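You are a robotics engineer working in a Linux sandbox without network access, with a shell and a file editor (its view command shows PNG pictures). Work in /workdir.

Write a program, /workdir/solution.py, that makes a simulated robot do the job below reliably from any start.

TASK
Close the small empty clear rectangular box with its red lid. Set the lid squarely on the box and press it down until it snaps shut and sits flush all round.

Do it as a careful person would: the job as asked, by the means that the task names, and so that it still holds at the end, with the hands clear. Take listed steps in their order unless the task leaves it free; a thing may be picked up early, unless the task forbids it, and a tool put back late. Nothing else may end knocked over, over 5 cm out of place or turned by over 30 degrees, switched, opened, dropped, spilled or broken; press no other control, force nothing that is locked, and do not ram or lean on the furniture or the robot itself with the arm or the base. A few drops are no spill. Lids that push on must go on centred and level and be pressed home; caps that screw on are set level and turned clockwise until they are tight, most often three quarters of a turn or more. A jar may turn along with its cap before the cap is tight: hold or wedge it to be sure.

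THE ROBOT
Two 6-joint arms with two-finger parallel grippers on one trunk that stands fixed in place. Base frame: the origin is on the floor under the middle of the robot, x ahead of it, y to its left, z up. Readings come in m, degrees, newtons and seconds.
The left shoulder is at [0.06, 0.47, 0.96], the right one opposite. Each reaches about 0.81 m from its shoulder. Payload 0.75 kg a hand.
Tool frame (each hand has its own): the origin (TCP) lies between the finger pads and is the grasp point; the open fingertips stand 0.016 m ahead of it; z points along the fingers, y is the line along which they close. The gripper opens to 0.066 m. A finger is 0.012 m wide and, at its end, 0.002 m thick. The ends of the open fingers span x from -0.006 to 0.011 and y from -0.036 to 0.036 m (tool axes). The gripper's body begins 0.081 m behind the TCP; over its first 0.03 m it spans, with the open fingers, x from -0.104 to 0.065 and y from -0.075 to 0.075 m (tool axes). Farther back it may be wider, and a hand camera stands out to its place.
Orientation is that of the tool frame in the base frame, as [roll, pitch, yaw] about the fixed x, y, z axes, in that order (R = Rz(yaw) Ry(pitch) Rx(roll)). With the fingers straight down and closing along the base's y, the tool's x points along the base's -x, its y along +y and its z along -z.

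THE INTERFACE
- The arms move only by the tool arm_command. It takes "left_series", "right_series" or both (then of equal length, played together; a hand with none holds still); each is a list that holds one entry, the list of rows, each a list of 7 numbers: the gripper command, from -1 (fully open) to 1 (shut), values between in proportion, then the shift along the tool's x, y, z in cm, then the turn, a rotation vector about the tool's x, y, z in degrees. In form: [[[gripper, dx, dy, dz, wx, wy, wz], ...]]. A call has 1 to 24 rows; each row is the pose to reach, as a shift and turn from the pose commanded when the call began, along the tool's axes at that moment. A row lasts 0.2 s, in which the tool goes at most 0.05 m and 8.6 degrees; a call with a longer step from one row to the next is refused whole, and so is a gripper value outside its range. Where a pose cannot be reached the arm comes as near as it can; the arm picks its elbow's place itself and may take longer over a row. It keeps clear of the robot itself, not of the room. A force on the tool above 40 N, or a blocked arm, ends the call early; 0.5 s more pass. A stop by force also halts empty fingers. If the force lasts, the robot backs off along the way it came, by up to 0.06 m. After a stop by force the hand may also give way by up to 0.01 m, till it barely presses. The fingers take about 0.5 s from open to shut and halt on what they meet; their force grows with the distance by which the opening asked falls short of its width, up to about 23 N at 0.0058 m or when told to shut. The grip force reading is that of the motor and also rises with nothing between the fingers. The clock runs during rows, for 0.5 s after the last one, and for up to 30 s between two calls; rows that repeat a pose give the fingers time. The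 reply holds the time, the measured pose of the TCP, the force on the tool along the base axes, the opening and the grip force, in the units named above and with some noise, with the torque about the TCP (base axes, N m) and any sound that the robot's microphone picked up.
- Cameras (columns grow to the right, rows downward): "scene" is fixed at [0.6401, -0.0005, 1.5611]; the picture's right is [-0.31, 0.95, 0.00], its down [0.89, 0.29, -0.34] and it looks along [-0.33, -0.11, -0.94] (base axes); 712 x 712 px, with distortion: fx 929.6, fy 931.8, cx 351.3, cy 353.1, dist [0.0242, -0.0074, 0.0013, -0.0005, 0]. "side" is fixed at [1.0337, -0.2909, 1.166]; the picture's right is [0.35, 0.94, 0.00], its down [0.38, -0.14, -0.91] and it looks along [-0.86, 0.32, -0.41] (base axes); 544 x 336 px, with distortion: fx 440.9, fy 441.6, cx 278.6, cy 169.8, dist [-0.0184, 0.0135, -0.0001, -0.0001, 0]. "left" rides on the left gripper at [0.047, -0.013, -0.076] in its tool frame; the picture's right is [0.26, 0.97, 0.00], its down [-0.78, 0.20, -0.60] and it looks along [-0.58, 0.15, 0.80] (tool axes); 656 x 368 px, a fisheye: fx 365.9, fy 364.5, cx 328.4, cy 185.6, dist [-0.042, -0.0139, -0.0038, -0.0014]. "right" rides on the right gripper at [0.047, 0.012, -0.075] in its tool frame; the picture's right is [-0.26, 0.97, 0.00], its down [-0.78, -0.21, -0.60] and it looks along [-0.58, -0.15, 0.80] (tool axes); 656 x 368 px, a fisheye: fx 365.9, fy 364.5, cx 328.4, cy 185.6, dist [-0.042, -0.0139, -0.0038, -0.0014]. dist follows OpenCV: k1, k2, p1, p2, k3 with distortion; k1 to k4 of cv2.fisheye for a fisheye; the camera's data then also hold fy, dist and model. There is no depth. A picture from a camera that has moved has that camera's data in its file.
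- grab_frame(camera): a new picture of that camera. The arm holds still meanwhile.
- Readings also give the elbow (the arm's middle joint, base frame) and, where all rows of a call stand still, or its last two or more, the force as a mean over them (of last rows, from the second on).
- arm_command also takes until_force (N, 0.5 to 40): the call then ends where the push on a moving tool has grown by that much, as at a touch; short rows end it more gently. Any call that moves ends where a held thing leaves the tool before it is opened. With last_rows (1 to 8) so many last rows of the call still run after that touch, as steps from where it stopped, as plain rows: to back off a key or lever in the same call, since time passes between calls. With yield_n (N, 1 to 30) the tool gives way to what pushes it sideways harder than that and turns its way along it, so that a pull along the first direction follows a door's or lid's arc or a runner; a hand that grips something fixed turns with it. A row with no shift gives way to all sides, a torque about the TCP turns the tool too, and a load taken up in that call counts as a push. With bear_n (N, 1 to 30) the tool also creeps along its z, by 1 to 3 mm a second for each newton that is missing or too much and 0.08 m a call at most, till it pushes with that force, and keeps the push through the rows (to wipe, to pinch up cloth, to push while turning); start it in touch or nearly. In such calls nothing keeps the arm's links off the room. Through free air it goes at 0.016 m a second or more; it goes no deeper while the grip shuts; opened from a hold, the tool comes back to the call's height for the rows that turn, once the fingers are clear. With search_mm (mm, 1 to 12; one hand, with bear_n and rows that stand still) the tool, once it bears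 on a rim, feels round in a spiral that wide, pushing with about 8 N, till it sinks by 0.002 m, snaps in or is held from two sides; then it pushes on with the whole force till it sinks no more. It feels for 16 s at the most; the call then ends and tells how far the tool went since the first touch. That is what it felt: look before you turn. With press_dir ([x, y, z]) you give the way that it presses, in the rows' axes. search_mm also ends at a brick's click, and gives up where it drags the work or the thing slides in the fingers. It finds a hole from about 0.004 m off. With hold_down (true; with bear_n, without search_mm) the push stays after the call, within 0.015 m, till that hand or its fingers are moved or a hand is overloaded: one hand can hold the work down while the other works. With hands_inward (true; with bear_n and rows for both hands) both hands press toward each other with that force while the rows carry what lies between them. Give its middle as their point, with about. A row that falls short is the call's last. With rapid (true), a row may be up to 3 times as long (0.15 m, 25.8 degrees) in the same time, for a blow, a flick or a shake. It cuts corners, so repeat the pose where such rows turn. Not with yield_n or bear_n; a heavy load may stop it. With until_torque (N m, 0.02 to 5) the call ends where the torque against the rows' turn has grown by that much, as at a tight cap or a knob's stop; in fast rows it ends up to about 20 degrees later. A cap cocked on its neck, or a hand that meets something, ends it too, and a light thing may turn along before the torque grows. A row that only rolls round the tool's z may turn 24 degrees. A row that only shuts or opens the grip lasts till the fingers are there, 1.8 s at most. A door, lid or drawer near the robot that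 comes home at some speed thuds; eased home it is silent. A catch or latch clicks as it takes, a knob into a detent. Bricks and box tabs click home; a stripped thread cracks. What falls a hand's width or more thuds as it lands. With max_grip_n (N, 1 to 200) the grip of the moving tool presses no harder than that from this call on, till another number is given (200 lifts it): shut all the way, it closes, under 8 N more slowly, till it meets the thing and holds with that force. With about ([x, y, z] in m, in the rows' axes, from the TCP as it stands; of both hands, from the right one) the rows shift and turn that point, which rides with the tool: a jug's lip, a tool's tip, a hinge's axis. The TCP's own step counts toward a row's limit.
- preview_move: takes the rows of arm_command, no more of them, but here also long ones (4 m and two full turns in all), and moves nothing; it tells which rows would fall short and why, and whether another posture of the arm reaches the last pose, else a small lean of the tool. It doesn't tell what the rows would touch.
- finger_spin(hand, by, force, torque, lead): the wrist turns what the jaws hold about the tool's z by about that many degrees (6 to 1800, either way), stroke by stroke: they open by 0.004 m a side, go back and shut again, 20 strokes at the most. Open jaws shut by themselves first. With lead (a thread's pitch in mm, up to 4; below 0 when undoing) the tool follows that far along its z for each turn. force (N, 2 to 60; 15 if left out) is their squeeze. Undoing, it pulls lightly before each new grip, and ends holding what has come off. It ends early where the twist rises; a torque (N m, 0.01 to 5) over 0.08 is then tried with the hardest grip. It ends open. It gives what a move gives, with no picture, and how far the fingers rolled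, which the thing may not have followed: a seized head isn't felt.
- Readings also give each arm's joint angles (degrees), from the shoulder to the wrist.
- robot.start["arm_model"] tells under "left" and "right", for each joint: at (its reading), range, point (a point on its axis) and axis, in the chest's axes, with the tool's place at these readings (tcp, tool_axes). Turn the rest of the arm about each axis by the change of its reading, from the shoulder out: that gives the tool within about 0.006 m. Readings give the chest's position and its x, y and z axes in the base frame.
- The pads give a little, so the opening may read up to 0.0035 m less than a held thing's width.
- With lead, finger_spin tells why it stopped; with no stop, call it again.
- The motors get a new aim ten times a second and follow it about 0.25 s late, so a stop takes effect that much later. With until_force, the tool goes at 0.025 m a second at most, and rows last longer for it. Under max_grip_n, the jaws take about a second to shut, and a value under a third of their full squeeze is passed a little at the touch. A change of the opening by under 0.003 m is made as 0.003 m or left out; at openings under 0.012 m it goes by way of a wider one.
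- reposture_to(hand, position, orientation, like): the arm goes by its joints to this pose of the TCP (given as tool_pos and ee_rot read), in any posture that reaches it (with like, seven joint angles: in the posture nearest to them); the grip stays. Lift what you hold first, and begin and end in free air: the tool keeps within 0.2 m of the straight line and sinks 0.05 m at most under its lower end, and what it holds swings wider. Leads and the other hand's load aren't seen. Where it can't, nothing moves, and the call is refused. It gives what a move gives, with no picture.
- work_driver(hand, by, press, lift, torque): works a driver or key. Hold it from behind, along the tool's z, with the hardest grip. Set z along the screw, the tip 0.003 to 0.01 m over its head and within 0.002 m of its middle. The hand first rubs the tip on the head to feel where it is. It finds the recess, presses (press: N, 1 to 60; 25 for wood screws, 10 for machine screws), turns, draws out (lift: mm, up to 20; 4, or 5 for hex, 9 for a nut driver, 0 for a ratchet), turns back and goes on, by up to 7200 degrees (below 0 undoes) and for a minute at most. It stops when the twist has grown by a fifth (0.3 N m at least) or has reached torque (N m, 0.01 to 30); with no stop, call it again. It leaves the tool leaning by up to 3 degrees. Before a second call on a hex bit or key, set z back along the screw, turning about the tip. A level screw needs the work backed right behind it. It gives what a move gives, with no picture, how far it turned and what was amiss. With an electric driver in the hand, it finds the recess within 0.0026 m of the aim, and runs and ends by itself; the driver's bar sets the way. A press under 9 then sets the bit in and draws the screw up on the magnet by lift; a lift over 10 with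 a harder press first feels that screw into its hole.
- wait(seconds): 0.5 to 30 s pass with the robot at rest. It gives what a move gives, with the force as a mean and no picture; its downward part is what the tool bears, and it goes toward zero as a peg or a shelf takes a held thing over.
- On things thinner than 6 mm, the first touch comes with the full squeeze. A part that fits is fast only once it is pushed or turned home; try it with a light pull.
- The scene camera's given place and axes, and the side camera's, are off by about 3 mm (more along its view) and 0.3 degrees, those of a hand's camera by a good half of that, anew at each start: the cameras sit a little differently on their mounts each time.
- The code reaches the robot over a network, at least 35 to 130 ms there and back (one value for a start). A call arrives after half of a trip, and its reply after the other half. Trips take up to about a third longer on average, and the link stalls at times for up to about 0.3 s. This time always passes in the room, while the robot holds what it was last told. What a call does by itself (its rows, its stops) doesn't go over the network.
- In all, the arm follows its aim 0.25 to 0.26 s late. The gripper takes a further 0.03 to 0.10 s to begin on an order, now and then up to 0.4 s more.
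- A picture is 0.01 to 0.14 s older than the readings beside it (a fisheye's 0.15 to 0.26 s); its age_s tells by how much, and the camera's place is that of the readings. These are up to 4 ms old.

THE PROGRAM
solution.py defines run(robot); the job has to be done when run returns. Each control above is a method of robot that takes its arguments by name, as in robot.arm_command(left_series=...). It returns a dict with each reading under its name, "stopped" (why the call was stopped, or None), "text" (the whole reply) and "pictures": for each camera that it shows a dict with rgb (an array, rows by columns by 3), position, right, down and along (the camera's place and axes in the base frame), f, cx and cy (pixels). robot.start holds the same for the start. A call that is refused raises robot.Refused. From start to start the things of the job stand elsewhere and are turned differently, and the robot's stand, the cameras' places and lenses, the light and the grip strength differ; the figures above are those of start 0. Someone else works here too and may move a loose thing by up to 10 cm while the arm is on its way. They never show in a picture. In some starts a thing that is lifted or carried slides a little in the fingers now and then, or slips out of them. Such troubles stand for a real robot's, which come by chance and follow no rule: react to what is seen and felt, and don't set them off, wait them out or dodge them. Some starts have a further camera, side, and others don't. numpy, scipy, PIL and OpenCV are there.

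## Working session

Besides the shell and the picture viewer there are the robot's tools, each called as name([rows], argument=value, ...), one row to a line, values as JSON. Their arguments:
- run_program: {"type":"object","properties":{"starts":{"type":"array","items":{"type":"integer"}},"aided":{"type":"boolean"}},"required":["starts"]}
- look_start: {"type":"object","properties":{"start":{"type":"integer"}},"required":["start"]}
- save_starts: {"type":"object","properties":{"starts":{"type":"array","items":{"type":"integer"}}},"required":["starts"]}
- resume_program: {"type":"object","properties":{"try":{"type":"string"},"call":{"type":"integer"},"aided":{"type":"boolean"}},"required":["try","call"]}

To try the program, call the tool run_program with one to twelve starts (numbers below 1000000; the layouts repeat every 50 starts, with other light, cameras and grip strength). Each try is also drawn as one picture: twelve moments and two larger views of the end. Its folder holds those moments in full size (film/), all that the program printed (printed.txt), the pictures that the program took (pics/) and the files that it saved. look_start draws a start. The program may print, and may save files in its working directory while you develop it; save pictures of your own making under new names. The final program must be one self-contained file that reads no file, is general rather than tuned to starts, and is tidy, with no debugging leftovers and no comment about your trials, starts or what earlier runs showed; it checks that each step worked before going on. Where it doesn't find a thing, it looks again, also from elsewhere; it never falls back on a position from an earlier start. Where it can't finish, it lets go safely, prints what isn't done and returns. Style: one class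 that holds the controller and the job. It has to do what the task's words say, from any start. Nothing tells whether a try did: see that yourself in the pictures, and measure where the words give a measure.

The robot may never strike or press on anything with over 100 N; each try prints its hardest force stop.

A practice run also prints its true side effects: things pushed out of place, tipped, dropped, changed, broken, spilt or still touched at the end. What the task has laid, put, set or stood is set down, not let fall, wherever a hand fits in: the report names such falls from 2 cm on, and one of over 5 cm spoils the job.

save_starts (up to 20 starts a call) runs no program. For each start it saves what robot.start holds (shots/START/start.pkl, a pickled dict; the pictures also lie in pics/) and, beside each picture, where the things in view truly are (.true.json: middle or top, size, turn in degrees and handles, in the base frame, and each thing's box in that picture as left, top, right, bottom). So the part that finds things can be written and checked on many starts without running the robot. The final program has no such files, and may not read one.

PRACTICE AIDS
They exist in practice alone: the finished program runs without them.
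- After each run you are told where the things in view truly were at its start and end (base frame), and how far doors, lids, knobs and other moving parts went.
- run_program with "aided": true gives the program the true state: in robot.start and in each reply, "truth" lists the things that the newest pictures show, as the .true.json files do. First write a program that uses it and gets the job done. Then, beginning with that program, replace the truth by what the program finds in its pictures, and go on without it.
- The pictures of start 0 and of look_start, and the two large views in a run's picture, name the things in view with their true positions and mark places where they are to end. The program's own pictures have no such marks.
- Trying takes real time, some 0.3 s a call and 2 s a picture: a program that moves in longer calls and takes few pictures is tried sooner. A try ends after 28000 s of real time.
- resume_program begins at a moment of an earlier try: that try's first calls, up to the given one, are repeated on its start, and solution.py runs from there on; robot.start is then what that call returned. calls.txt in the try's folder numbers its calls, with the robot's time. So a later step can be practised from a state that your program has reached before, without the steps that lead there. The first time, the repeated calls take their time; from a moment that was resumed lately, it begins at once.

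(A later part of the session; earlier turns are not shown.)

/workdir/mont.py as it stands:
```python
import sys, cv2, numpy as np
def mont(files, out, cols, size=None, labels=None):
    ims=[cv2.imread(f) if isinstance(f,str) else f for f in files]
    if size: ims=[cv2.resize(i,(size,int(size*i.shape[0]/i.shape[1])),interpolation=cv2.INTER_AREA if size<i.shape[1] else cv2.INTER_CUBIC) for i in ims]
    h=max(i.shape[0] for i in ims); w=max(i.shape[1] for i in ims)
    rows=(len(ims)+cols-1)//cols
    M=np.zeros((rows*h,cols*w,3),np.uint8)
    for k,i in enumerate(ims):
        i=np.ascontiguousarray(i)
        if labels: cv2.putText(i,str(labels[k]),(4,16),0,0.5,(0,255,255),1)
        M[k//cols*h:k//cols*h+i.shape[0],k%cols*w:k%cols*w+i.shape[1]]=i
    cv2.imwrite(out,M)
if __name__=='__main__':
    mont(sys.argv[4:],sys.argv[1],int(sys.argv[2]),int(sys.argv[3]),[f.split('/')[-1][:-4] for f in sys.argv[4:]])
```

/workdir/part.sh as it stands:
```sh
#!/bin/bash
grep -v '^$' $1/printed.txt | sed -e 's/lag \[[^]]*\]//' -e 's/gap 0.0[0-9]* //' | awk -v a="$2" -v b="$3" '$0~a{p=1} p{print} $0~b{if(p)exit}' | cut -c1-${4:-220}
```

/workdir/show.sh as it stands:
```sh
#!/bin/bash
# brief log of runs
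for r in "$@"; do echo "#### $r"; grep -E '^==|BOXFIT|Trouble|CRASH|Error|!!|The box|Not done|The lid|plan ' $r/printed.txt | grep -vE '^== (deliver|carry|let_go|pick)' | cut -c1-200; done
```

```bash
cd /workdir && ./part.sh runs/024_start17 '^== take call 9' '^== survey call 65' 210 | grep -v '     cal' | head -120
```

```text
== take call 9 t 26.6 right [ 0.5259 -0.1805  0.7263] rpy [ 0.   0.  45.1] 22 0 0.003
    10 r err [-1.9  2.  -2.5  0.5  0.6 -0.3] q [ 25.   7. 109.  11.  44. -26.] F [-13.5, -7.1, 0.0]   box [0.37, 0.093, 0.75] 126.0 t0 lid [0.53, -0.177, 0.738] -135.0 t0
    11 r err [ 0.4  0.4 -1.7  0.7  0.2 -0. ] q [ 25.  22. 117.  23.  21. -40.] F [4.3, 1.8, 6.4]   box [0.37, 0.093, 0.75] 126.0 t0 lid [0.53, -0.177, 0.738] -135.0 t0
  [12] lid right share 0.98 [ 0.543 -0.194  0.734] rpy [ 4.3 -0.7 37.1] d [ 17.1 -13.5   7.7   3.7   2.3  -7.9]  box [0.37, 0.093, 0.75] 126.0 t0 lid [0.53, -0.177, 0.738] -135.0 t0
    13 r err [-2.   0.9 -1.1  0.2  0.5  0.2] q [ 24.  30. 113.  32.  18. -41.] F [-10.5, -5.4, 7.0]  
  [14] lid right share 0.98 [ 0.5266 -0.1814  0.7274] rpy [-0.  -0.3 44.8] d [ 0.6 -0.9  1.1  0.2 -0.2 -0.3]  box [0.37, 0.093, 0.75] 126.0 t0 lid [0.53, -0.177, 0.738] -135.0 t0
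    16 r err [-1.1  2.4  1.3  0.4 -0.1 -0.2] q [ 24.  33. 112.  36.  15. -45.] F [-7.5, -3.6, 6.9]  
    17 r err [-0.4  1.3 -1.9 -0.   0.2  0. ] q [ 24.  34. 112.  35.  15. -44.] F [-12.2, -3.2, 4.5]  
    18 r err [-0.2  0.2 -0.4 -0.1  0.3  0.2] q [ 24.  33. 112.  35.  16. -44.] F [7.5, 4.4, -11.5]  
  [19] lid right share 0.96 [ 0.5262 -0.1811  0.7262] rpy [-0.1  0.1 45. ] d [ 0.2 -0.6 -0.1 -0.1  0.  -0.1]  box [0.37, 0.093, 0.75] 126.0 t0 lid [0.53, -0.177, 0.738] -135.0 t0
    20 r err [ 1.2 -0.   0.4  0.5 -0.1 -0.2] q [ 24.  34. 111.  36.  16. -45.] F [-10.3, -4.2, 8.2]  
    21 r err [ 0.1  1.6  0.1  0.1 -0.2 -0.2] q [ 24.  34. 111.  34.  15. -43.] F [-6.3, -4.5, 5.4]  
    22 r err [ 0.7  1.2  0.1  0.2 -0.1 -0.1] q [ 24.  34. 111.  34.  15. -43.] F [-8.5, -2.1, 6.3]  
    23 r err [-0.2 -0.7  0.5 -0.3  0.1 -0.1] q [ 24.  35. 109.  30.  17. -39.] F [-13.4, -5.5, 5.5]   box [0.37, 0.093, 0.75] 126.0 t0 lid [0.53, -0.177, 0.738] -135.0 t0
    24 r err [-0.6 -1.2  0.6 -0.1  0.2 -0.1] q [ 24.  36. 109.  31.  16. -40.] F [-10.8, -5.7, 7.5]   box [0.37, 0.093, 0.75] 126.0 t0 lid [0.53, -0.177, 0.738] -135.0 t0
  [26] lid right share 0.89 [ 0.5276 -0.1792  0.7266] rpy [ 0.1 -0.2 44.9] d [-0.1 -0.5 -0.3  0.2 -0.3 -0.2]  box [0.37, 0.093, 0.75] 126.0 t0 lid [0.532, -0.176, 0.739] -135.0 t0
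  held: tip front [-80.3  -0.1  -5.2] rot [  0.1 -21.6   0.2] gap 0.049
    27 r err [-1.2 -0.9 -1.5 -0.3  0.2 -0.1] q [ 24.  33. 109.  28.  18. -37.] F [12.0, 4.8, -11.6]  
== deliver call 27 t 58.9 right
  [28] lid right share 0.92 [ 0.5266 -0.181   0.7397] rpy [ 0.2  0.5 44.8] d [-0.  -0.8  0.  -0.2  0.4 -0. ]  box [0.37, 0.093, 0.75] 126.0 t0 lid [0.531, -0.177, 0.752] -135.0 t0
  held: tip front [-79.7   0.4  -5.8] rot [ -0.1 -22.    0.3] gap 0.049
== put call 28 t 58.9 right [0.366  0.0925 0.7683] rpy [  0.    0.  125.2]
== carry call 28 t 58.9 right [0.3695 0.0874 0.8391] rpy [  0.  -10.  125.2]
    29 r err [ 0.5 -2.4  2.5 -0.2  0.1 -0. ] q [ 22.  19. 116.  43.  18. -52.] F [13.4, 6.1, -9.6]   box [0.37, 0.093, 0.75] 126.0 t0 lid [0.53, -0.179, 0.85] -135.0 t8
  [30] lid right share 0.90 [ 0.528  -0.183   0.8372] rpy [-0.  -7.6 44.7] d [ 0.7  0.6 -3.3 -1.5  1.6 -0. ]  box [0.37, 0.093, 0.75] 126.0 t0 lid [0.53, -0.179, 0.85] -135.0 t8
  held: tip front [-79.8   0.4  -5.5] rot [ -0.2 -24.2   0.3] gap 0.049
    31 r err [-0.5 -3.8 -1.9 -0.3  0.  -0.2] q [ 26.  25. 108.  55.  31. -81.] F [-13.7, -6.2, 2.8]   box [0.37, 0.093, 0.75] 126.0 t0 lid [0.476, -0.092, 0.847] -108.0 t9
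  [32] lid right share 0.92 [ 0.4736 -0.096   0.8367] rpy [ 0.1 -9.8 71.6] d [-0.4 -0.6  0.3  0.1  0.1  0.2]  box [0.37, 0.093, 0.75] 126.0 t0 lid [0.476, -0.092, 0.847] -108.0 t9
  held: tip front [-79.2   0.5  -5.9] rot [ -0.4 -24.2   0.2] gap 0.049
   !! 33 stopped in row 11 (right hand): the held thing left the tool; the commanded pose is now the measured one
    33 r err [ 1.9 -5.7 -2.4 -0.8  0.1 -0.8] q [ 33.  36.  87.  46.  48. -86.] F [0.2, 0.2, 0.8]   box [0.37, 0.093, 0.75] 126.0 t0 lid [0.443, -0.013, 0.77] -92.0 t22
Trouble: the right arm was stopped: stopped in row 11 (right hand): the held thing left the tool; the commanded pose is now the measured one
== recover call 33 t 69.2
== let_go call 33 t 69.2 right
    35 r err [ 1.4 -5.2 -0.9 -0.9 -0.3 -0.6] q [ 30.  33.  90.  44.  50. -86.] F [15.3, 9.8, -6.1]   box [0.37, 0.093, 0.75] 126.0 t0 lid [0.443, -0.013, 0.77] -92.0 t22
    36 r err [ 1.1 -6.  -1.8 -1.1 -0.5 -0.8] q [ 30.  25.  86.  37.  58. -76.] F [-2.0, 0.3, -9.7]   box [0.37, 0.093, 0.75] 126.0 t0 lid [0.443, -0.013, 0.77] -92.0 t22
    37 r err [-3.2 -5.6  3.6 -0.4 -1.5 -1.3] q [  3. -18. 116.  -1.  81.   5.] F [12.2, -0.6, 1.5]   box [0.37, 0.093, 0.75] 126.0 t0
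== survey call 37 t 79.2
  [38] lid scene share 0.74 [ 0.4349 -0.0107  0.7446] rpy [ 0.1  0.  92.2] d [-3.1  1.3 -8.2 -0.   0.1 -0.8]  box [0.37, 0.093, 0.75] 126.0 t0
  [38] lid scene share 0.95 [ 0.4379 -0.0118  0.7626] rpy [  9.5 -20.   88.1] d [-0.1  0.2  9.8 19.8  9.6 -3.2]  box [0.37, 0.093, 0.75] 126.0 t0
  [38] lid scene share 0.72 [ 0.4349 -0.0107  0.7446] rpy [ 0.3  0.1 92.2] d [-0.  -0.  -0.  -0.   0.1  0. ]  box [0.37, 0.093, 0.75] 126.0 t0
  [38] lid scene share 0.86 [ 0.4374 -0.0145  0.7611] rpy [ 11.9 -25.   86.9] d [-0.5 -2.6 -1.5  5.1  2.  -0.3]  box [0.37, 0.093, 0.75] 126.0 t0
  [38] lid scene share 0.72 [ 0.4349 -0.0107  0.7446] rpy [ 0.4  0.1 92.2] d [ 0.   0.   0.1 -0.   0.1 -0. ]  box [0.37, 0.093, 0.75] 126.0 t0
  [38] lid scene share 0.86 [ 0.4374 -0.0145  0.7613] rpy [ 11.9 -25.1  86.9] d [ 0.1 -0.   0.2  0.1  0.   0. ]  box [0.37, 0.093, 0.75] 126.0 t0
  box [0.3617 0.095  0.7683] rpy [  0.    0.  124.9]
== pick call 38 t 79.2
  plan 26.7 right [ 0.4374 -0.0145  0.7613] rpy [ 11.9 -25.1  86.9] 26 5.6 s
== take call 38 t 79.2 right [ 0.4374 -0.0145  0.7613] rpy [ 11.9 -25.1  86.9] 26 0.001 0.002
    39 r err [ 0.8 -5.4 -1.9 -1.4  0.3 -0.7] q [ 20.  25.  95.  58.  65. -94.] F [-15.4, -6.8, 1.5]   box [0.37, 0.093, 0.75] 126.0 t0 lid [0.443, -0.013, 0.77] -92.0 t22
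    40 r err [ 1.  -3.   0.9 -1.  -0.  -0.1] q [  20.   44.   96.   69.   55. -116.] F [-14.8, -5.1, 6.7]   box [0.37, 0.093, 0.75] 126.0 t0 lid [0.443, -0.013, 0.77] -92.0 t22
  [41] lid right share 0.99 [ 0.4779 -0.0185  0.779 ] rpy [ 14.7 -21.6  79.7] d [40.4 -4.1 17.7 -3.2  2.9 -6.1]  box [0.37, 0.093, 0.75] 126.0 t0 lid [0.443, -0.013, 0.77] -92.0 t22
Trouble: the lid is not where it was
== recover call 41 t 94.0
    42 r err [-2.1 -4.5 -1.5 -0.9 -0.2 -0.2] q [ 20.  24.  95.  57.  65. -94.] F [-2.0, 0.3, -10.2]   box [0.37, 0.093, 0.75] 126.0 t0 lid [0.443, -0.013, 0.77] -92.0 t22
    43 r err [-2.8 -6.2  4.  -0.4 -1.5 -1.1] q [  3. -18. 115.  -1.  81.   4.] F [14.1, 0.4, 3.3]   box [0.37, 0.093, 0.75] 126.0 t0
== survey call 43 t 101.8
  [44] lid scene share 0.70 [ 0.4351 -0.0106  0.7452] rpy [ 0.1  0.  92.2] d [-2.9  1.4 -7.6 -0.   0.1 -0.8]  box [0.37, 0.093, 0.75] 126.0 t0
  [44] lid scene share 0.94 [ 0.4376 -0.0118  0.7616] rpy [ 10.2 -19.5  88.1] d [-0.4  0.2  8.8 19.4 10.3 -3.1]  box [0.37, 0.093, 0.75] 126.0 t0
  [44] lid scene share 0.71 [ 0.4351 -0.0106  0.7452] rpy [ 0.3  0.1 92.2] d [-0.  -0.  -0.1 -0.   0.1 -0. ]  box [0.37, 0.093, 0.75] 126.0 t0
  [44] lid scene share 0.87 [ 0.4374 -0.0145  0.7613] rpy [ 11.8 -25.1  86.9] d [-0.2 -2.7 -0.3  5.6  1.2 -0.6]  box [0.37, 0.093, 0.75] 126.0 t0
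  [44] lid scene share 0.70 [ 0.435  -0.0106  0.7451] rpy [ 0.4  0.1 92.2] d [-0.  -0.  -0.  -0.   0.1  0. ]  box [0.37, 0.093, 0.75] 126.0 t0
  [44] lid scene share 0.88 [ 0.4374 -0.0145  0.7615] rpy [ 11.9 -25.2  86.9] d [ 0.  -0.   0.1  0.   0.   0. ]  box [0.37, 0.093, 0.75] 126.0 t0
  box [0.3654 0.0935 0.7683] rpy [  0.    0.  125.3]
== pick call 44 t 101.8
  plan 28.6 right [ 0.4374 -0.0145  0.7615] rpy [ 11.9 -25.2  86.9] 18 8.8 s
== take call 44 t 101.8 right [ 0.4374 -0.0145  0.7615] rpy [ 11.9 -25.2  86.9] 18 0.001 0.002
    45 r err [ 0.8 -7.1 -0.6 -1.3  0.1 -0.9] q [ 23.  25.  90.  48.  65. -84.] F [-15.4, -7.9, 0.5]   box [0.37, 0.093, 0.75] 126.0 t0 lid [0.443, -0.013, 0.77] -92.0 t22
    46 r err [-0.4 -4.7 -0.8 -1.3  0.2 -0.2] q [  24.   42.   93.   58.   53. -104.] F [-14.0, -5.9, 6.0]   box [0.37, 0.093, 0.75] 126.0 t0 lid [0.443, -0.013, 0.77] -92.0 t22
  [47] lid right share 1.00 [ 0.4732 -0.0163  0.7794] rpy [ 14.8 -21.9  79.8] d [35.8 -1.8 17.9 -2.9  3.1 -5.9]  box [0.37, 0.093, 0.75] 126.0 t0 lid [0.443, -0.013, 0.77] -92.0 t22
    48 r err [ 0.3 -4.4 -0.1 -1.1 -0.3 -0. ] q [ 27.  46.  87.  57.  50. -93.] F [-14.7, -8.7, 6.9]  
    49 r err [ 0.  -2.2 -2.  -0.8 -0.1 -0.2] q [ 27.  46.  87.  57.  50. -93.] F [-10.8, -5.2, 4.7]  
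  [50] lid right share 0.98 [ 0.4344 -0.0163  0.756 ] rpy [ 12.1 -24.8  87.1] d [-3.1 -1.8 -5.4 -0.3  0.2  0.3]  box [0.37, 0.093, 0.75] 126.0 t0 lid [0.443, -0.013, 0.77] -92.0 t22
    52 r err [ 4.9 -0.8  1.1 -0.3 -0.2 -0.4] q [ 28.  49.  85.  59.  49. -94.] F [-16.3, -11.3, 9.8]  
    53 r err [-1.7  1.6  1.5 -0.1  0.   0.2] q [ 29.  49.  86.  59.  49. -94.] F [17.0, 8.5, -11.0]  
    54 r err [-0.4  0.9  0.7  0.1 -0.3 -0.1] q [ 28.  49.  86.  60.  49. -95.] F [-11.2, -5.0, 6.9]  
  [55] lid right share 0.96 [ 0.4379 -0.0173  0.7594] rpy [ 12.  -24.9  86.7] d [ 0.5 -2.8 -2.  -0.2  0.1 -0.2]  box [0.37, 0.093, 0.75] 126.0 t0 lid [0.443, -0.013, 0.77] -92.0 t22
    56 r err [ 0.  -0.6  2.9  0.1  0.1 -0.1] q [ 28.  49.  85.  59.  49. -94.] F [-18.8, -12.7, 13.7]  
    57 r err [ 1.   0.2  3.   0.2  0.1 -0. ] q [ 28.  49.  85.  59.  49. -94.] F [-21.1, -15.9, 17.6]  
    58 r err [ 1.2  0.   2.8  0.4 -0.1 -0. ] q [ 28.  49.  85.  60.  49. -94.] F [4.8, -3.1, 16.8]  
    59 r err [ 2.3 -4.7  0.4 -0.   0.2 -0.2] q [ 29.  50.  84.  59.  49. -93.] F [-17.1, -18.7, 20.1]   box [0.37, 0.093, 0.75] 126.0 t0 lid [0.443, -0.013, 0.77] -92.0 t22
    60 r err [ 4.3 -6.3  2.2  0.   0.1 -0.3] q [ 29.  50.  84.  59.  49. -92.] F [-20.3, -20.6, 24.0]   box [0.37, 0.093, 0.75] 126.0 t0 lid [0.443, -0.013, 0.77] -92.0 t22
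   !! 61 stopped in row 3 (right hand): the held thing left the tool; the commanded pose is now the measured one
Trouble: the right arm was stopped: stopped in row 3 (right hand): the held thing left the tool; the commanded pose is now the measured one
== recover call 61 t 138.3
== let_go call 61 t 138.3 right
    63 r err [ 2.5 -3.4 -1.6 -0.2 -0.1 -0.3] q [ 27.  46.  88.  58.  50. -94.] F [15.0, 9.0, -11.0]   box [0.37, 0.094, 0.75] 126.0 t0 lid [0.447, 0.002, 0.771] -80.0 t23
    64 r err [ 3.4 -5.6  0.1 -0.5 -0.2 -0.5] q [ 27.  28.  83.  46.  63. -73.] F [-3.7, -0.3, -8.8]   box [0.37, 0.094, 0.75] 126.0 t0 lid [0.447, 0.002, 0.771] -80.0 t23
    65 r err [-3.3 -3.2  3.1  0.7 -1.  -0.3] q [  3. -18. 115.   1.  81.   3.] F [14.4, 1.1, 2.3]   box [0.37, 0.094, 0.75] 126.0 t0
== survey call 65 t 149.0
```

```bash
cd /workdir && P=runs/024_start17/pics; python3 mont.py v/a.png 3 640 $P/012_scene.png $P/048_scene.png $P/084_scene.png $P/115_scene.png $P/142_scene.png $P/171_scene.png
```

```text
(no output)
```

View /workdir/v/a.png

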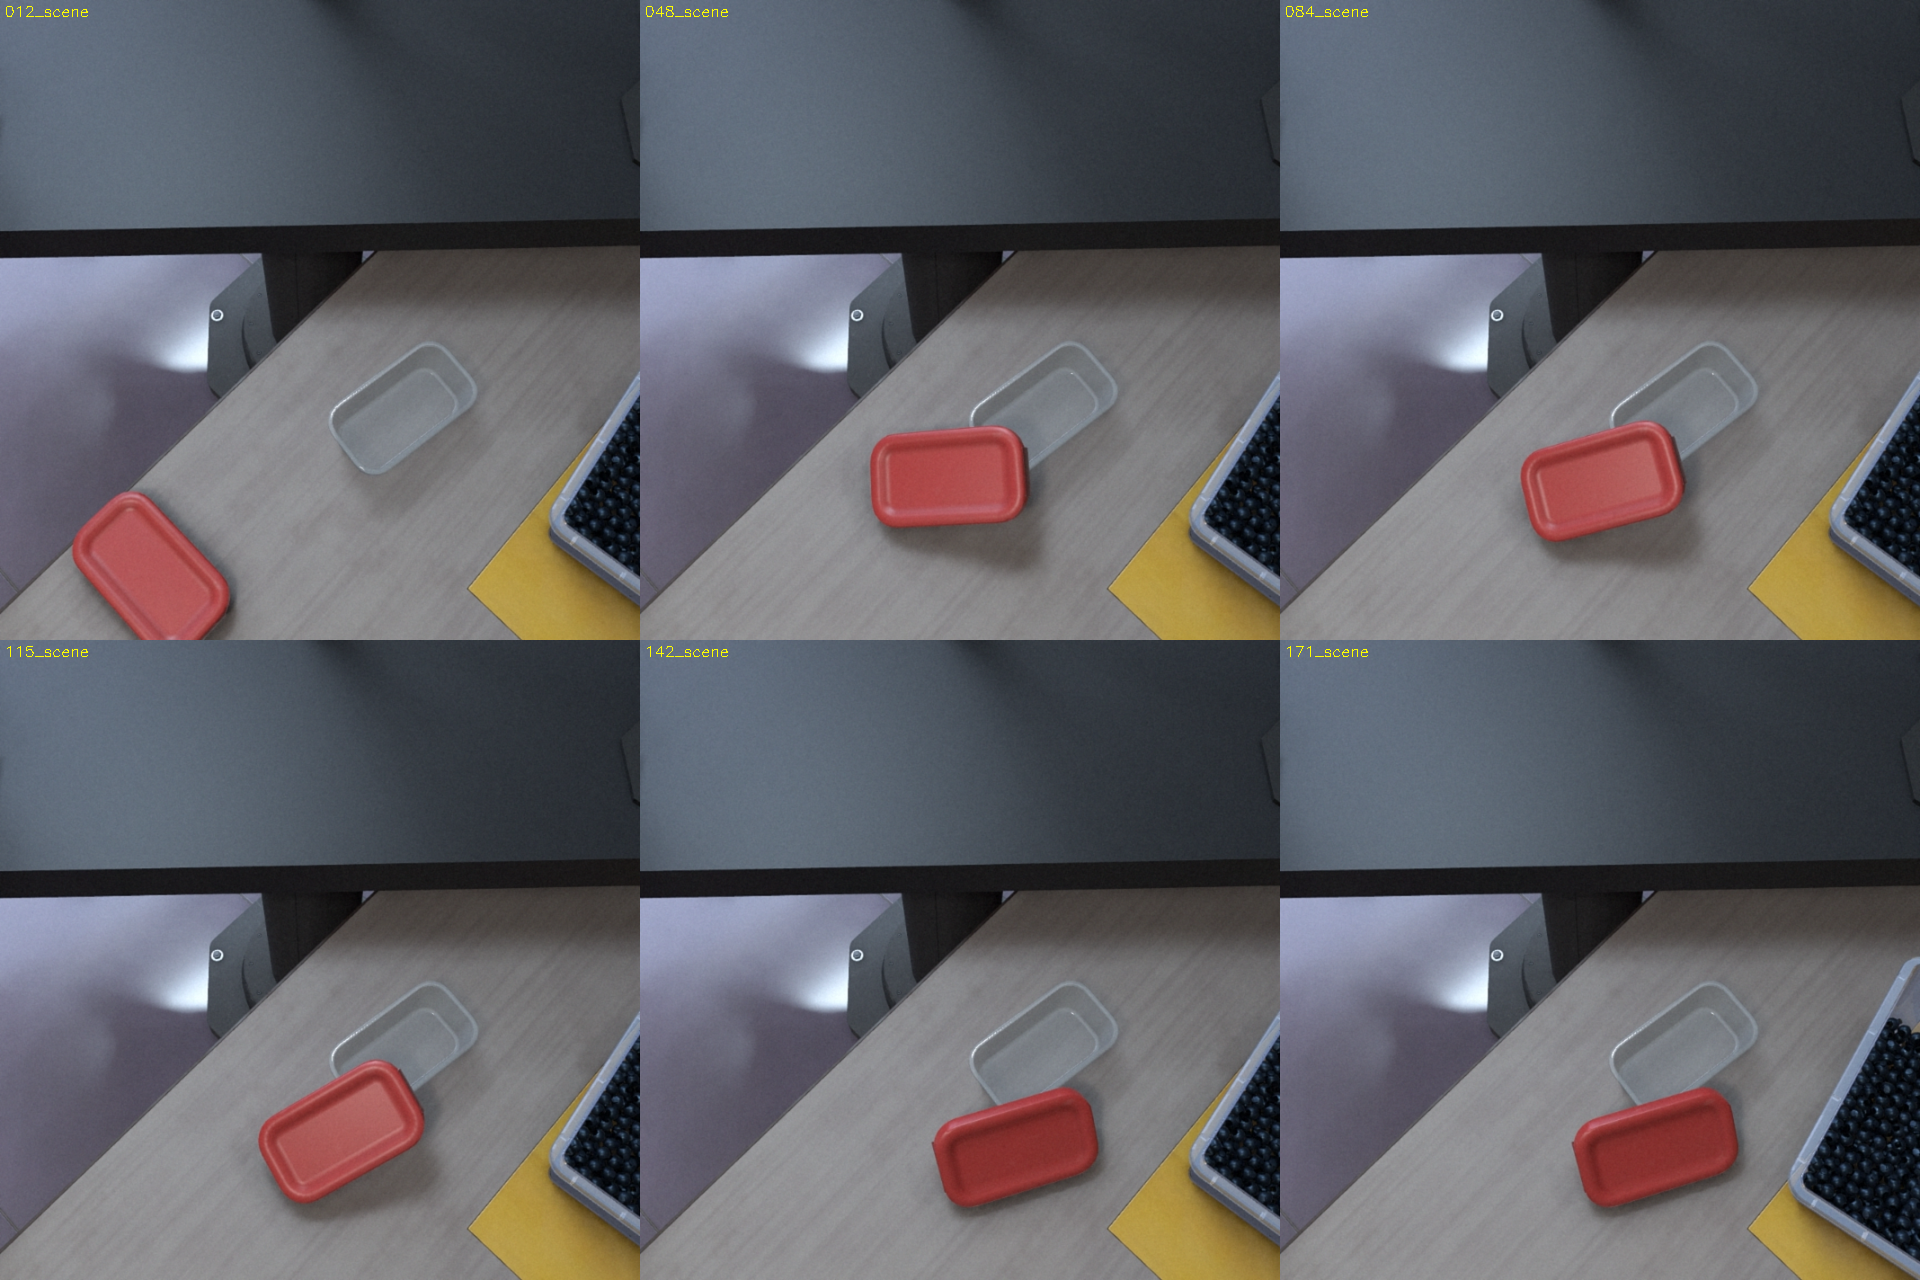

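```bash
cd /workdir && grep -l "left the tool" runs/*/printed.txt; grep -h "!!.*left the tool" runs/*/printed.txt | cut -c1-90; ls runs | wc -l; ls runs; sed -n 28,40p runs/024_start17/calls.txt | cut -c1-200
```

```text
runs/012_start3/printed.txt
runs/016_start2/printed.txt
runs/020_start2/printed.txt
runs/024_start17/printed.txt
runs/024_start19/printed.txt
   !! 20 stopped in row 5 (right hand): the held thing left the tool; the commanded pose i
   !! 19 stopped in row 9 (right hand): the held thing left the tool; the commanded pose i
   !! 21 stopped in row 8 (right hand): the held thing left the tool; the commanded pose i
   !! 33 stopped in row 11 (right hand): the held thing left the tool; the commanded pose 
   !! 61 stopped in row 3 (right hand): the held thing left the tool; the commanded pose i
   !! 112 stopped in row 11 (left hand): the held thing left the tool; the commanded pose 
   !! 21 stopped in row 6 (right hand): the held thing left the tool; the commanded pose i
41
003_start2
004_start2
005_start2
006_start2
007_start2
008_start2
009_start2
010_start2
011_start0
012_start12
012_start3
013_start3
014_start2
015_start3
016_start12
016_start2
016_start5
016_start7
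017_start7
018_start11
018_start2
019_start13
019_start4
020_start0
020_start14
020_start2
020_start3
020_start7
020_start9
021_start0
021_start17
021_start19
021_start28
021_start3
021_start6
024_start14
024_start17
024_start19
024_start25
024_start28
024_start7
28 58.9 s grab_frame
29 62.9 s arm_command
30 63.0 s grab_frame
31 66.0 s arm_command
32 66.1 s grab_frame
33 69.2 s arm_command
34 71.1 s arm_command
35 73.1 s arm_command
36 74.9 s arm_command
37 79.2 s arm_command
38 79.4 s grab_frame
39 91.4 s arm_command
40 94.0 s arm_command
```

```bash
cd /workdir && ./show.sh runs/024_start19; ./part.sh runs/024_start19 '^== put call' '^== survey' 200 | grep -v '     cal' | head -70
```

```text
#### runs/024_start19
== survey call 0 t 0.0
  plan 6.0 right [ 0.5606 -0.1443  0.7255] rpy [ 0.   0.  44.7] 22 8.5 s
== take call 3 t 6.0 right [ 0.5606 -0.1443  0.7255] rpy [ 0.   0.  44.7] 22 0 0.003
== hand_over call 20 t 36.9 right [0.45   0.     0.8375] rpy [  0. -10. 100.] left 14
   !! 21 stopped in row 6 (right hand): the held thing left the tool; the commanded pose is now the measured one
Trouble: the right arm was stopped: stopped in row 6 (right hand): the held thing left the tool; the commanded pose is now the measured one
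== recover call 21 t 40.7
== survey call 25 t 49.8
  plan 6.1 right [ 0.5582 -0.1414  0.7255] rpy [ 0.   0.  43.8] 22 5.4 s
== take call 26 t 49.8 right [ 0.5582 -0.1414  0.7255] rpy [ 0.   0.  43.8] 22 0 0.003
== hand_over call 45 t 82.1 right [0.472  0.0894 0.8375] rpy [  0. -10.  80.] left 14
== take call 54 t 96.2 left [0.4721 0.0882 0.8355] rpy [  -0.     9.7 -100. ] 14 0.001 0.0015
== put call 74 t 127.0 left [0.4622 0.115  0.7675] rpy [  0.    0.  -29.9]
  BOXFIT left wide share 0.95 d [-1.7  0.3  1.9 -0.3 -1.3  0.5] rel [ 6.8  2.7 65.2 -0.8 -7.4 -0.2] true [ 1.7  1.  69.5] yaw 1.0 tilt 10
  BOXFIT left near share 0.82 d [ 0.4 -0.2  0.7 -0.4  0.2 -0.1] rel [ 16.3  -0.6  55.    0.6 -10.2   0. ] true [12.2 -1.2 58.5] yaw 1.0 tilt 12
== survey call 95 t 162.5
  plan 2.6 left [0.46   0.1108 0.7783] rpy [  7.1  -9.9 -31.3] 14 0.1 s
== take call 98 t 167.7 left [0.46   0.1108 0.7783] rpy [  7.1  -9.9 -31.3] 14 0.001 0.002
== put call 113 t 189.2 left [0.4574 0.1097 0.7675] rpy [  0.    0.  -31.2]
  BOXFIT left wide share 1.00 d [11.2  0.2  1.1 -0.7 -3.6  1.2] rel [-0.2 -3.8 66.9 -2.4 -2.7 -1.3] true [-5.1 -5.2 68.5] yaw -1.0 tilt 7
  BOXFIT left near share 0.85 d [-0.  -0.7 -0.3 -0.6  0.6 -0.5] rel [ 13.5  -0.8  55.1   1.8 -10.3   0.5] true [11.7 -0.1 55.5] yaw 1.0 tilt 11
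== survey call 132 t 217.9
== press call 135 t 223.1
   !! 144 heard: snap
== survey call 145 t 241.4
The box is shut.
== put call 74 t 127.0 left [0.4622 0.115  0.7675] rpy [  0.    0.  -29.9]
== carry call 74 t 127.0 left [0.4655 0.113  0.8383] rpy [  0.  -10.  -29.9]
    75 l err [-1.9  1.5 -3.5  0.6  0.3  0.3] q [ 26.  38.  81.  26.  58. -85.] F [-7.0, 2.1, 3.7]   box [0.465, 0.116, 0.75] 150.0 t0 lid [0.474, 0.092, 0.843] -100.0 t4
  [76] lid left share 0.53 [0.4671 0.0903 0.8302] rpy [  -2.2   -7.1 -101.1] d [-2.6  0.2 -3.   2.6  1.4 -2.1]  box [0.465, 0.116, 0.75] 150.0 t0 lid [0.474, 0.092, 0.843] -100.0 t4
  [76] lid left share 0.99 [0.4696 0.0892 0.8266] rpy [ -0.4  -4.5 -99.3] d [-0.2 -0.8 -6.6  4.8 -0.8 -0. ]  box [0.465, 0.116, 0.75] 150.0 t0 lid [0.474, 0.092, 0.843] -100.0 t4
  held: tip front [-80.3  -0.5 -11. ] rot [ -0.  -18.6  -0.4] gap 0.0488
    77 l err [-1.1  1.1  2.1 -0.  -0.3 -0.1] q [ 31.  23. 110.  36.  28. -61.] F [13.9, -6.2, -1.6]   box [0.465, 0.116, 0.75] 150.0 t0 lid [0.47, 0.103, 0.858] -65.0 t11
  [78] lid left share 0.85 [0.4684 0.1011 0.8405] rpy [  0.1 -10.8 -65.1] d [ 1.2 -0.8  0.3 -0.7 -0.2 -0.2]  box [0.465, 0.116, 0.75] 150.0 t0 lid [0.47, 0.103, 0.858] -65.0 t11
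  held: tip front [-81.6  -1.5 -10. ] rot [  0.1 -17.9  -0.2] gap 0.0488
    79 l err [ 0.2  0.2 -0.1 -0.3 -0.1 -0.1] q [ 46.  19. 116. -24.  20.  40.] F [-8.9, 10.4, 1.2]   box [0.465, 0.116, 0.75] 150.0 t0 lid [0.468, 0.114, 0.857] -30.0 t10
  [80] lid left share 0.95 [0.4652 0.114  0.839 ] rpy [ -0.3 -10.1 -30.2] d [-0.4  0.9  0.4 -0.1  0.2 -0.2]  box [0.465, 0.116, 0.75] 150.0 t0 lid [0.468, 0.114, 0.857] -30.0 t10
  held: tip front [-80.9  -2.3 -10.7] rot [  0.3 -18.   -0.1] gap 0.0488
  [81] lid scene share 0.90 [0.4661 0.1127 0.8444] rpy [  2. -11. -30.] d [ 0.8 -1.3  5.5  1.5 -1.9  0.5]  box [0.465, 0.116, 0.75] 150.0 t0 lid [0.468, 0.114, 0.857] -30.0 t10
    82 l err [-1.1  1.6 -0.6  0.1  0.1  0.2] q [ 46.  20. 116. -25.  20.  41.] F [2.0, -0.7, 5.5]  
  [83] lid left share 0.94 [0.4646 0.1149 0.8368] rpy [  0.1  -9.9 -29.7] d [ 0.   0.  -0.6  0.  -0.1  0.1]  box [0.465, 0.116, 0.75] 150.0 t0 lid [0.467, 0.116, 0.85] -29.0 t10
  held: tip front [-80.8  -2.2 -10. ] rot [  0.2 -17.9  -0.1] gap 0.0488
  BOXFIT left wide share 0.95 d [-1.7  0.3  1.9 -0.3 -1.3  0.5] rel [ 6.8  2.7 65.2 -0.8 -7.4 -0.2] true [ 1.7  1.  69.5] yaw 1.0 tilt 10
    84 l err [ 0.8 -0.4  0.8 -0.4 -0.1  0. ] q [ 46.  23. 115. -32.  17.  49.] F [-6.0, 7.4, 5.4]  
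  [85] lid left share 0.95 [0.4751 0.1071 0.824 ] rpy [ -0.3 -10.2 -29.4] d [-0.  -0.1  0.5  0.   0.1 -0. ]  box [0.465, 0.116, 0.75] 150.0 t0 lid [0.475, 0.109, 0.839] -29.0 t12
  held: tip front [-80.9  -2.2 -10.6] rot [  0.3 -18.   -0.1] gap 0.0488
  BOXFIT left near share 0.82 d [ 0.4 -0.2  0.7 -0.4  0.2 -0.1] rel [ 16.3  -0.6  55.    0.6 -10.2   0. ] true [12.2 -1.2 58.5] yaw 1.0 tilt 12
    86 l err [ 1.1 -1.6  5.  -0.5 -0.5 -0.2] q [ 47.  22. 121. -46.  13.  64.] F [10.7, -10.9, -2.1]  
    87 l err [-0.3 -0.3  0.1 -0.1 -0.1  0.1] q [ 47.  23. 121. -46.  13.  64.] F [-7.0, 9.8, 5.5]  
    88 l err [-0.2  0.2 -0.3 -0.1 -0.1 -0.2] q [ 47.  25. 121. -56.  11.  74.] F [1.4, -3.0, 3.5]  
    89 l err [-0.   0.1  0.5 -0.   0.2  0. ] q [ 47.  27. 118. -50.  11.  68.] F [-9.0, 9.7, 6.8]   box [0.467, 0.114, 0.75] 150.0 t0 lid [0.463, 0.115, 0.799] -29.0 t11
    90 l err [ 1.8 -2.1  4.6 -0.5 -0.2 -0.4] q [ 45.  29. 109. -11.  26.  27.] F [-12.2, 10.9, 8.6]   box [0.469, 0.113, 0.751] 150.0 t0 lid [0.468, 0.113, 0.79] -29.0 t2
    91 l err [ 1.7 -3.1  4.5 -0.4 -0.1 -0.8] q [ 45.  29. 108. -12.  27.  30.] F [-7.9, 10.4, 7.3]   box [0.471, 0.114, 0.751] 152.0 t1 lid [0.469, 0.114, 0.79] -27.0 t2
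    92 l err [ 2.1 -2.1  2.7 -0.4 -0.2  0. ] q [ 45.  29. 109.  -9.  26.  23.] F [5.3, -5.3, 9.4]   box [0.469, 0.112, 0.75] 150.0 t0 lid [0.466, 0.111, 0.793] -31.0 t5
    93 l err [ 0.1 -2.   2.2 -0.1 -0.  -1.1] q [ 45.  29. 109. -10.  26.  26.] F [-3.4, 4.4, 7.6]   box [0.47, 0.112, 0.75] 150.0 t0 lid [0.465, 0.112, 0.793] -30.0 t5
== let_go call 93 t 158.6 left
    95 l err [-0.9 -1.8 -0.6 -0.1  0.4 -0.5] q [ 46.  25. 113. -10.  27.  26.] F [11.9, -11.2, -8.1]   box [0.47, 0.112, 0.75] 150.0 t0 lid [0.464, 0.111, 0.79] -31.0 t10
== survey call 95 t 162.5
```

```bash
cd /workdir && ./part.sh runs/024_start17 '^== take call 66' '^== survey call 116' 210 | grep -v '     cal' | grep -v 'lid scene'
```

```text
== take call 66 t 149.0 right [0.442  0.0028 0.7619] rpy [ 11.3 -19.5  99.7] 22 0.001 0.002
    67 r err [ -3.7  -2.2 -12.1  -1.1   1.   -0.2] q [ 25.  39.  67.  43.  79. -85.] F [-20.0, -10.0, 0.2]   box [0.37, 0.094, 0.75] 126.0 t0 lid [0.447, 0.002, 0.771] -80.0 t23
    68 r err [ -0.5  -6.6 -11.7  -1.1   1.1  -0.4] q [ 24.  53.  71.  47.  67. -98.] F [-18.2, -9.2, 6.2]   box [0.37, 0.094, 0.75] 126.0 t0 lid [0.447, 0.002, 0.771] -80.0 t23
  [69] lid right share 0.97 [0.4722 0.0045 0.7851] rpy [ 14.8 -23.4  92.3] d [30.2  1.7 23.1  3.5  3.7 -6.1]  box [0.37, 0.094, 0.75] 126.0 t0 lid [0.447, 0.002, 0.771] -80.0 t23
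    70 r err [ -4.2  -0.9 -12.   -0.8   0.8   0.8] q [ 26.  58.  68.  54.  65. -96.] F [-18.3, -10.1, 7.3]  
    71 r err [ 2.2 -3.8 -3.9 -0.2  0.  -0.4] q [ 25.  57.  68.  55.  65. -96.] F [19.5, 9.3, -10.4]  
    72 r err [-0.9 -0.5 -0.3 -0.2 -0.1  0.1] q [ 26.  56.  69.  55.  65. -96.] F [10.4, 3.9, -9.1]  
  [73] lid right share 0.89 [0.4425 0.0025 0.762 ] rpy [ 11.6 -19.4  99.6] d [ 0.5 -0.2  0.1 -0.2  0.3 -0. ]  box [0.37, 0.094, 0.75] 126.0 t0 lid [0.447, 0.002, 0.771] -80.0 t23
    75 r err [-1.1 -2.8  2.8 -0.1 -0.1 -0.4] q [ 26.  58.  69.  56.  63. -96.] F [-19.2, -11.9, 9.6]  
    76 r err [ 3.1 -0.   2.5  0.4 -0.1  0. ] q [ 26.  59.  66.  55.  64. -96.] F [-22.0, -14.2, 13.0]  
    77 r err [ 1.5  1.3  2.8  0.  -0.5 -0.3] q [ 27.  58.  67.  55.  63. -96.] F [22.9, 9.7, -8.0]  
    78 r err [ 1.7  1.3  2.7  0.4 -0.3 -0. ] q [ 27.  59.  67.  56.  64. -96.] F [-19.5, -9.4, 11.8]  
    79 r err [ 1.9  1.2  2.6  0.5 -0.3 -0.1] q [ 27.  59.  67.  56.  64. -96.] F [6.8, 3.3, 9.6]  
  [80] lid right share 0.97 [0.4418 0.003  0.7617] rpy [ 11.4 -19.5  99.5] d [-0.1  0.2 -0.3  0.   0.1 -0.1]  box [0.37, 0.094, 0.75] 126.0 t0 lid [0.447, 0.002, 0.771] -80.0 t23
    81 r err [ 3.9 -3.1  3.7  0.5 -0.3 -0.2] q [ 27.  59.  67.  56.  63. -96.] F [2.5, -6.8, 12.5]  
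    82 r err [ 3.9 -2.9  3.8  0.3 -0.2 -0.3] q [ 27.  59.  67.  56.  63. -96.] F [-20.6, -18.4, 20.5]  
    83 r err [ 3.9 -2.8  3.7  0.2 -0.2 -0.4] q [ 27.  59.  67.  56.  63. -96.] F [1.6, -12.6, 20.1]  
    84 r err [ 5.4 -6.4  2.1 -0.4 -0.2 -0.6] q [ 27.  59.  66.  55.  63. -94.] F [-7.4, -20.0, 21.2]   box [0.37, 0.094, 0.75] 126.0 t0 lid [0.447, 0.002, 0.771] -80.0 t23
    85 r err [ 7.  -8.3  3.7 -0.4 -0.4 -0.8] q [ 27.  59.  66.  55.  63. -94.] F [-2.5, -21.2, 24.7]   box [0.37, 0.094, 0.75] 126.0 t0 lid [0.448, 0.002, 0.771] -80.0 t23
  [87] lid right share 0.00 [0.4454 0.0051 0.7602] rpy [ 10.5 -19.1  99.6] d [0. 0. 0. 0. 0. 0.]  box [0.37, 0.094, 0.75] 126.0 t0 lid [0.458, 0.017, 0.771] -65.0 t23
  [87] lid right share 0.00 [0.4454 0.0051 0.7602] rpy [ 10.5 -19.1  99.6] d [0. 0. 0. 0. 0. 0.]  box [0.37, 0.094, 0.75] 126.0 t0 lid [0.458, 0.017, 0.771] -65.0 t23
  held: tip front [-80.6   0.   -7. ] rot [  0. -22.   0.] gap 0.0
   !! 88 stopped in row 1 (right hand): the force on the tool passed its limit at 56 N (the readings are from after the stop); the commanded pose is now the measured one
Trouble: the right arm was stopped: stopped in row 1 (right hand): the force on the tool passed its limit at 56 N (the readings are from after the stop); the commanded pose is now the measured one
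== recover call 88 t 196.2
== let_go call 88 t 196.2 right
    90 r err [-0.8 -2.8 -6.5 -0.5  0.5 -0.6] q [ 27.  56.  70.  55.  65. -95.] F [15.5, 8.2, -11.1]   box [0.37, 0.094, 0.75] 126.0 t0 lid [0.458, 0.022, 0.771] -65.0 t23
    91 r err [ 0.9 -2.5 -4.8 -0.5  0.3 -0.8] q [ 27.  39.  68.  49.  77. -78.] F [5.0, 3.1, -6.7]   box [0.37, 0.094, 0.75] 126.0 t0 lid [0.458, 0.022, 0.771] -65.0 t23
    92 r err [-5.5 -1.6 -0.6  0.5 -0.7 -0.6] q [  3. -18. 116.   0.  81.   4.] F [14.5, 1.7, 4.5]   box [0.37, 0.094, 0.75] 126.0 t0
== survey call 92 t 206.9
  box [0.3651 0.0941 0.7683] rpy [  0.    0.  125.5]
== pick call 93 t 206.9
  plan 6.7 left [0.4522 0.0228 0.7619] rpy [-13.4  17.  -65. ] 14 7.5 s
== take call 93 t 206.9 left [0.4522 0.0228 0.7619] rpy [-13.4  17.  -65. ] 14 0.001 0.002
    94 l err [-0.1  0.6 -4.9  0.5  0.2  0.5] q [ 40.  40.  57.  11.  92. -21.] F [-18.0, 16.0, -3.6]   box [0.37, 0.094, 0.75] 126.0 t0 lid [0.458, 0.022, 0.771] -65.0 t23
    95 l err [-1.6  0.3 -4.2  0.4  0.4  0.2] q [ 40.  47.  56.  11.  86. -22.] F [-15.6, 13.9, 2.0]   box [0.37, 0.094, 0.75] 126.0 t0 lid [0.458, 0.022, 0.771] -65.0 t23
  [96] lid left share 1.00 [0.4591 0.035  0.7573] rpy [-12.7  23.2 -62.1] d [ 6.8 12.3 -4.6  5.8  2.1  2.6]  box [0.37, 0.094, 0.75] 126.0 t0 lid [0.458, 0.022, 0.771] -65.0 t23
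    97 l err [ 0.2  0.  -1.7 -0.2  0.1  0.1] q [ 41.  51.  55.   8.  86. -18.] F [-11.0, 9.9, 1.9]  
  [98] lid left share 0.97 [0.451  0.024  0.7635] rpy [-13.3  16.9 -64.9] d [-1.3  1.2  1.6 -0.  -0.2  0. ]  box [0.37, 0.094, 0.75] 126.0 t0 lid [0.458, 0.022, 0.771] -65.0 t23
    100 l err [-0.8 -1.3 -2.1 -0.2 -0.2  0.2] q [ 42.  51.  58.   8.  82. -18.] F [4.9, -3.8, 3.8]  
    101 l err [-1.3  0.3 -1.8  0.2  0.2  0.1] q [ 42.  51.  58.   8.  83. -18.] F [-17.7, 15.8, 2.1]  
    102 l err [ 0.6 -0.1 -0.1  0.   0.   0.1] q [ 42.  51.  58.   8.  83. -18.] F [-2.7, 2.0, -6.2]  
  [103] lid left share 0.99 [0.4522 0.0236 0.762 ] rpy [-13.4  17.1 -65. ] d [-0.1  0.8  0.1  0.1 -0.  -0.1]  box [0.37, 0.094, 0.75] 126.0 t0 lid [0.458, 0.022, 0.771] -65.0 t23
    104 l err [-1.3  1.2 -2.   0.2  0.1 -0. ] q [ 42.  52.  58.   8.  83. -18.] F [-13.3, 13.3, 3.0]  
    105 l err [ 0.1 -0.5  0.2  0.1  0.1 -0.1] q [ 42.  52.  57.   8.  83. -18.] F [-18.3, 16.6, 1.1]  
    106 l err [ 0.4  1.2 -1.8  0.1  0.  -0.2] q [ 42.  54.  54.   8.  84. -18.] F [-17.2, 15.3, 1.9]   box [0.37, 0.094, 0.75] 126.0 t0 lid [0.458, 0.022, 0.771] -65.0 t23
    107 l err [ 1.   1.  -0.8  0.  -0.  -0.2] q [ 42.  54.  54.   8.  84. -18.] F [-12.6, 12.7, 2.2]   box [0.37, 0.094, 0.75] 126.0 t0 lid [0.458, 0.022, 0.771] -65.0 t23
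  [109] lid left share 1.00 [0.4547 0.0225 0.7612] rpy [-13.7  16.8 -65.1] d [ 0.4  1.   0.5 -0.3  0.4  0.2]  box [0.37, 0.094, 0.75] 126.0 t0 lid [0.461, 0.021, 0.771] -65.0 t23
  held: tip front [-81.3  -0.6  -7.3] rot [  0.5 -13.9  -0.1] gap 0.049
    110 l err [ 0.5 -0.3 -2.3  0.1  0.1 -0.2] q [ 42.  54.  53.   8.  86. -18.] F [-0.7, 1.4, -7.4]  
== deliver call 110 t 239.4 left
  [111] lid left share 1.00 [0.4546 0.0222 0.7739] rpy [-13.8  17.  -65.3] d [-0.3  0.1  0.2  0.1  0.   0. ]  box [0.37, 0.094, 0.75] 126.0 t0 lid [0.461, 0.021, 0.783] -65.0 t24
  held: tip front [-81.1  -0.3  -7.5] rot [  0.5 -14.   -0.1] gap 0.049
== put call 111 t 239.4 left [0.3651 0.0941 0.7683] rpy [  0.    0.  -54.5]
== carry call 111 t 239.4 left [0.3672 0.0912 0.8391] rpy [  0.  -10.  -54.5]
   !! 112 stopped in row 11 (left hand): the held thing left the tool; the commanded pose is now the measured one
    112 l err [ 5.  -0.8  5.2  1.1  1.1  0.5] q [ 43.  32.  89.  10.  44. -26.] F [-1.7, 1.1, -0.8]   box [0.369, 0.094, 0.75] 126.0 t0 lid [0.474, 0.06, 0.758] -75.0 t40
Trouble: the left arm was stopped: stopped in row 11 (left hand): the held thing left the tool; the commanded pose is now the measured one
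== recover call 112 t 244.1
== let_go call 112 t 244.1 left
    114 l err [ 3.4 -2.  10.  -0.5 -1.  -0.1] q [ 42.  26.  93.  10.  44. -27.] F [11.8, -11.8, -4.2]   box [0.369, 0.094, 0.75] 126.0 t0 lid [0.474, 0.06, 0.758] -75.0 t40
    115 l err [-0.4  3.   4.8 -0.  -0.1 -0.2] q [ 42.  20.  88.   9.  55. -25.] F [-0.5, 1.3, -9.2]   box [0.369, 0.094, 0.75] 126.0 t0 lid [0.474, 0.06, 0.758] -75.0 t40
    116 l err [-0.7  0.3 11.  -0.8 -2.1 -0.3] q [  3. -18. 114.   1.  82.   3.] F [11.7, -1.2, 2.5]   box [0.369, 0.094, 0.75] 126.0 t0
== survey call 116 t 254.0
```

```bash
cd /workdir && for r in 020_start2 024_start19 016_start2; do echo "## $r"; grep -B9 -A2 '!!.*left the tool' runs/$r/printed.txt | sed -e 's/lag \[[^]]*\]//' | cut -c1-220; done
```

```text
## 020_start2
    16 r err [-1.9 -1.5  0.1 -0.1  0.1  0. ] q [ 32.  29. 122.  23.  10. -35.] F [-12.8, -7.5, 11.2] gap 0.0611   box [0.453, 0.059, 0.75] -142.0 t0 lid [0.46, -0.177, 0.738] -135.0 t0
  [18] lid right share 0.72 [ 0.4641 -0.1816  0.7339] rpy [-0.1 -0.  45.3] d [-0.7  0.3  0.2 -0.  -0.1  0.9]  box [0.453, 0.059, 0.75] -142.0 t0 lid [0.461, -0.176, 0.739] -134.0 t0
  held: tip front [-81.1   0.6  -6.2] rot [ -0.1 -18.   -0.9] gap 0.0486
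    19 r err [-0.4 -0.2 -1.8 -0.3  0.1  0.1] q [ 32.  27. 122.  18.  12. -30.] F [7.0, 5.1, -12.0] gap 0.0486  
== deliver call 19 t 31.5 right
  [20] lid right share 0.70 [ 0.4634 -0.1817  0.7466] rpy [-0.3  0.5 45.4] d [-0.2  0.1  0.  -0.2  0.2  0. ]  box [0.453, 0.059, 0.75] -142.0 t0 lid [0.461, -0.177, 0.751] -134.0 t0
  held: tip front [-81.    0.5  -6.5] rot [ -0.  -18.2  -1. ] gap 0.0486
== put call 20 t 31.5 right [0.4563 0.0553 0.7757] rpy [ 0.   0.  38.1]
== carry call 20 t 31.5 right [0.4551 0.0544 0.8464] rpy [  0.  -10.   38.1]
   !! 21 stopped in row 8 (right hand): the held thing left the tool; the commanded pose is now the measured one
    21 r err [ 0.3  1.8 -2.9 -0.6  0.2 -0. ] q [ 31.  13. 128.  32.  12. -44.] F [-2.0, -1.8, -1.1] gap 0.0   box [0.453, 0.059, 0.75] -142.0 t0 lid [0.461, -0.17, 0.738] -134.0 t0
Trouble: the right arm was stopped: stopped in row 8 (right hand): the held thing left the tool; the commanded pose is now the measured one
## 024_start19
    16 r err [ 0.2 -1.1  0.5  0.2  0.1 -0.2] q [ 28.  42.  95.  19.  24. -35.] F [-14.0, -7.5, 6.1] gap 0.0608   box [0.465, 0.116, 0.75] 150.0 t0 lid [0.566, -0.141, 0.738] -135.0 t0
  [18] lid right share 0.83 [ 0.562  -0.1433  0.7265] rpy [ 0.9 -1.1 45.5] d [-0.9 -0.2  0.8  1.5 -0.1  0.9]  box [0.465, 0.116, 0.75] 150.0 t0 lid [0.568, -0.141, 0.739] -135.0 t0
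  held: tip front [-79.9   0.7  -5.2] rot [ -1.1 -20.8  -0.7] gap 0.0488
    19 r err [-0.8  0.8 -1.5  0.   0.   0.2] q [ 28.  40.  95.  17.  26. -33.] F [9.1, 5.5, -10.1] gap 0.0488  
== deliver call 19 t 36.9 right
  [20] lid right share 0.86 [ 0.5617 -0.1436  0.7387] rpy [ 0.1  0.3 44.7] d [ 0.7 -1.2 -1.4 -1.6  0.4 -1. ]  box [0.465, 0.116, 0.75] 150.0 t0 lid [0.567, -0.141, 0.752] -135.0 t0
  held: tip front [-79.4   0.7  -5.8] rot [ -0.1 -22.2   0.1] gap 0.0488
== hand_over call 20 t 36.9 right [0.45   0.     0.8375] rpy [  0. -10. 100.] left 14
== carry call 20 t 36.9 right [0.45   0.     0.8375] rpy [  0. -10. 100.]
   !! 21 stopped in row 6 (right hand): the held thing left the tool; the commanded pose is now the measured one
    21 r err [  1.9  -0.6 -23.5  -2.    2.2  -0.1] q [ 27.  31. 101.  27.  23. -42.] F [-1.2, -0.4, 0.3] gap 0.0   box [0.465, 0.116, 0.75] 150.0 t0 lid [0.563, -0.138, 0.738] -136.0 t0
Trouble: the right arm was stopped: stopped in row 6 (right hand): the held thing left the tool; the commanded pose is now the measured one
## 016_start2
  held: tip front [-83.5   0.7  -5.2] rot [ -0.2 -29.2  -1. ] gap 0.0486
    16 r err [ 1.  1.  2. -0.  0.  0.] q [  31.   26.  130.  121.    6. -134.] F [9.7, 4.4, -12.1] gap 0.0486  
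  [17] lid right share 0.74 [ 0.4662 -0.1807  0.7509] rpy [-0.3 -0.1 45.6] d [-0.2  0.2 -0.2 -0.1  0.   0.1]  box [0.453, 0.059, 0.75] -142.0 t0 lid [0.459, -0.175, 0.754] -134.0 t1
  held: tip front [-83.5   0.5  -5.1] rot [ -0.1 -29.3  -1. ] gap 0.0486
== deliver call 17 t 26.3 right
  [18] lid right share 0.74 [ 0.4662 -0.1806  0.7508] rpy [-0.3 -0.  45.6] d [-0.   0.  -0.1 -0.   0.   0. ]  box [0.453, 0.059, 0.75] -142.0 t0 lid [0.459, -0.175, 0.754] -134.0 t1
  held: tip front [-83.5   0.5  -5.1] rot [ -0.1 -29.4  -1. ] gap 0.0486
== put call 18 t 26.3 right [0.4564 0.0554 0.7763] rpy [-0.  -0.  38.1]
== carry call 18 t 26.3 right [0.4627 0.0603 0.8463] rpy [-0.  -0.  38.1]
   !! 19 stopped in row 9 (right hand): the held thing left the tool; the commanded pose is now the measured one
    19 r err [-2.6 -0.1 -0.2  0.2  0.6  0.4] q [ 30.  11. 130.  27.  14. -40.] F [-0.1, -1.3, 0.2] gap 0.0   box [0.453, 0.059, 0.75] -142.0 t0 lid [0.432, -0.188, 0.733] -129.0 t4
Trouble: the right arm was stopped: stopped in row 9 (right hand): the held thing left the tool; the commanded pose is now the measured one
```

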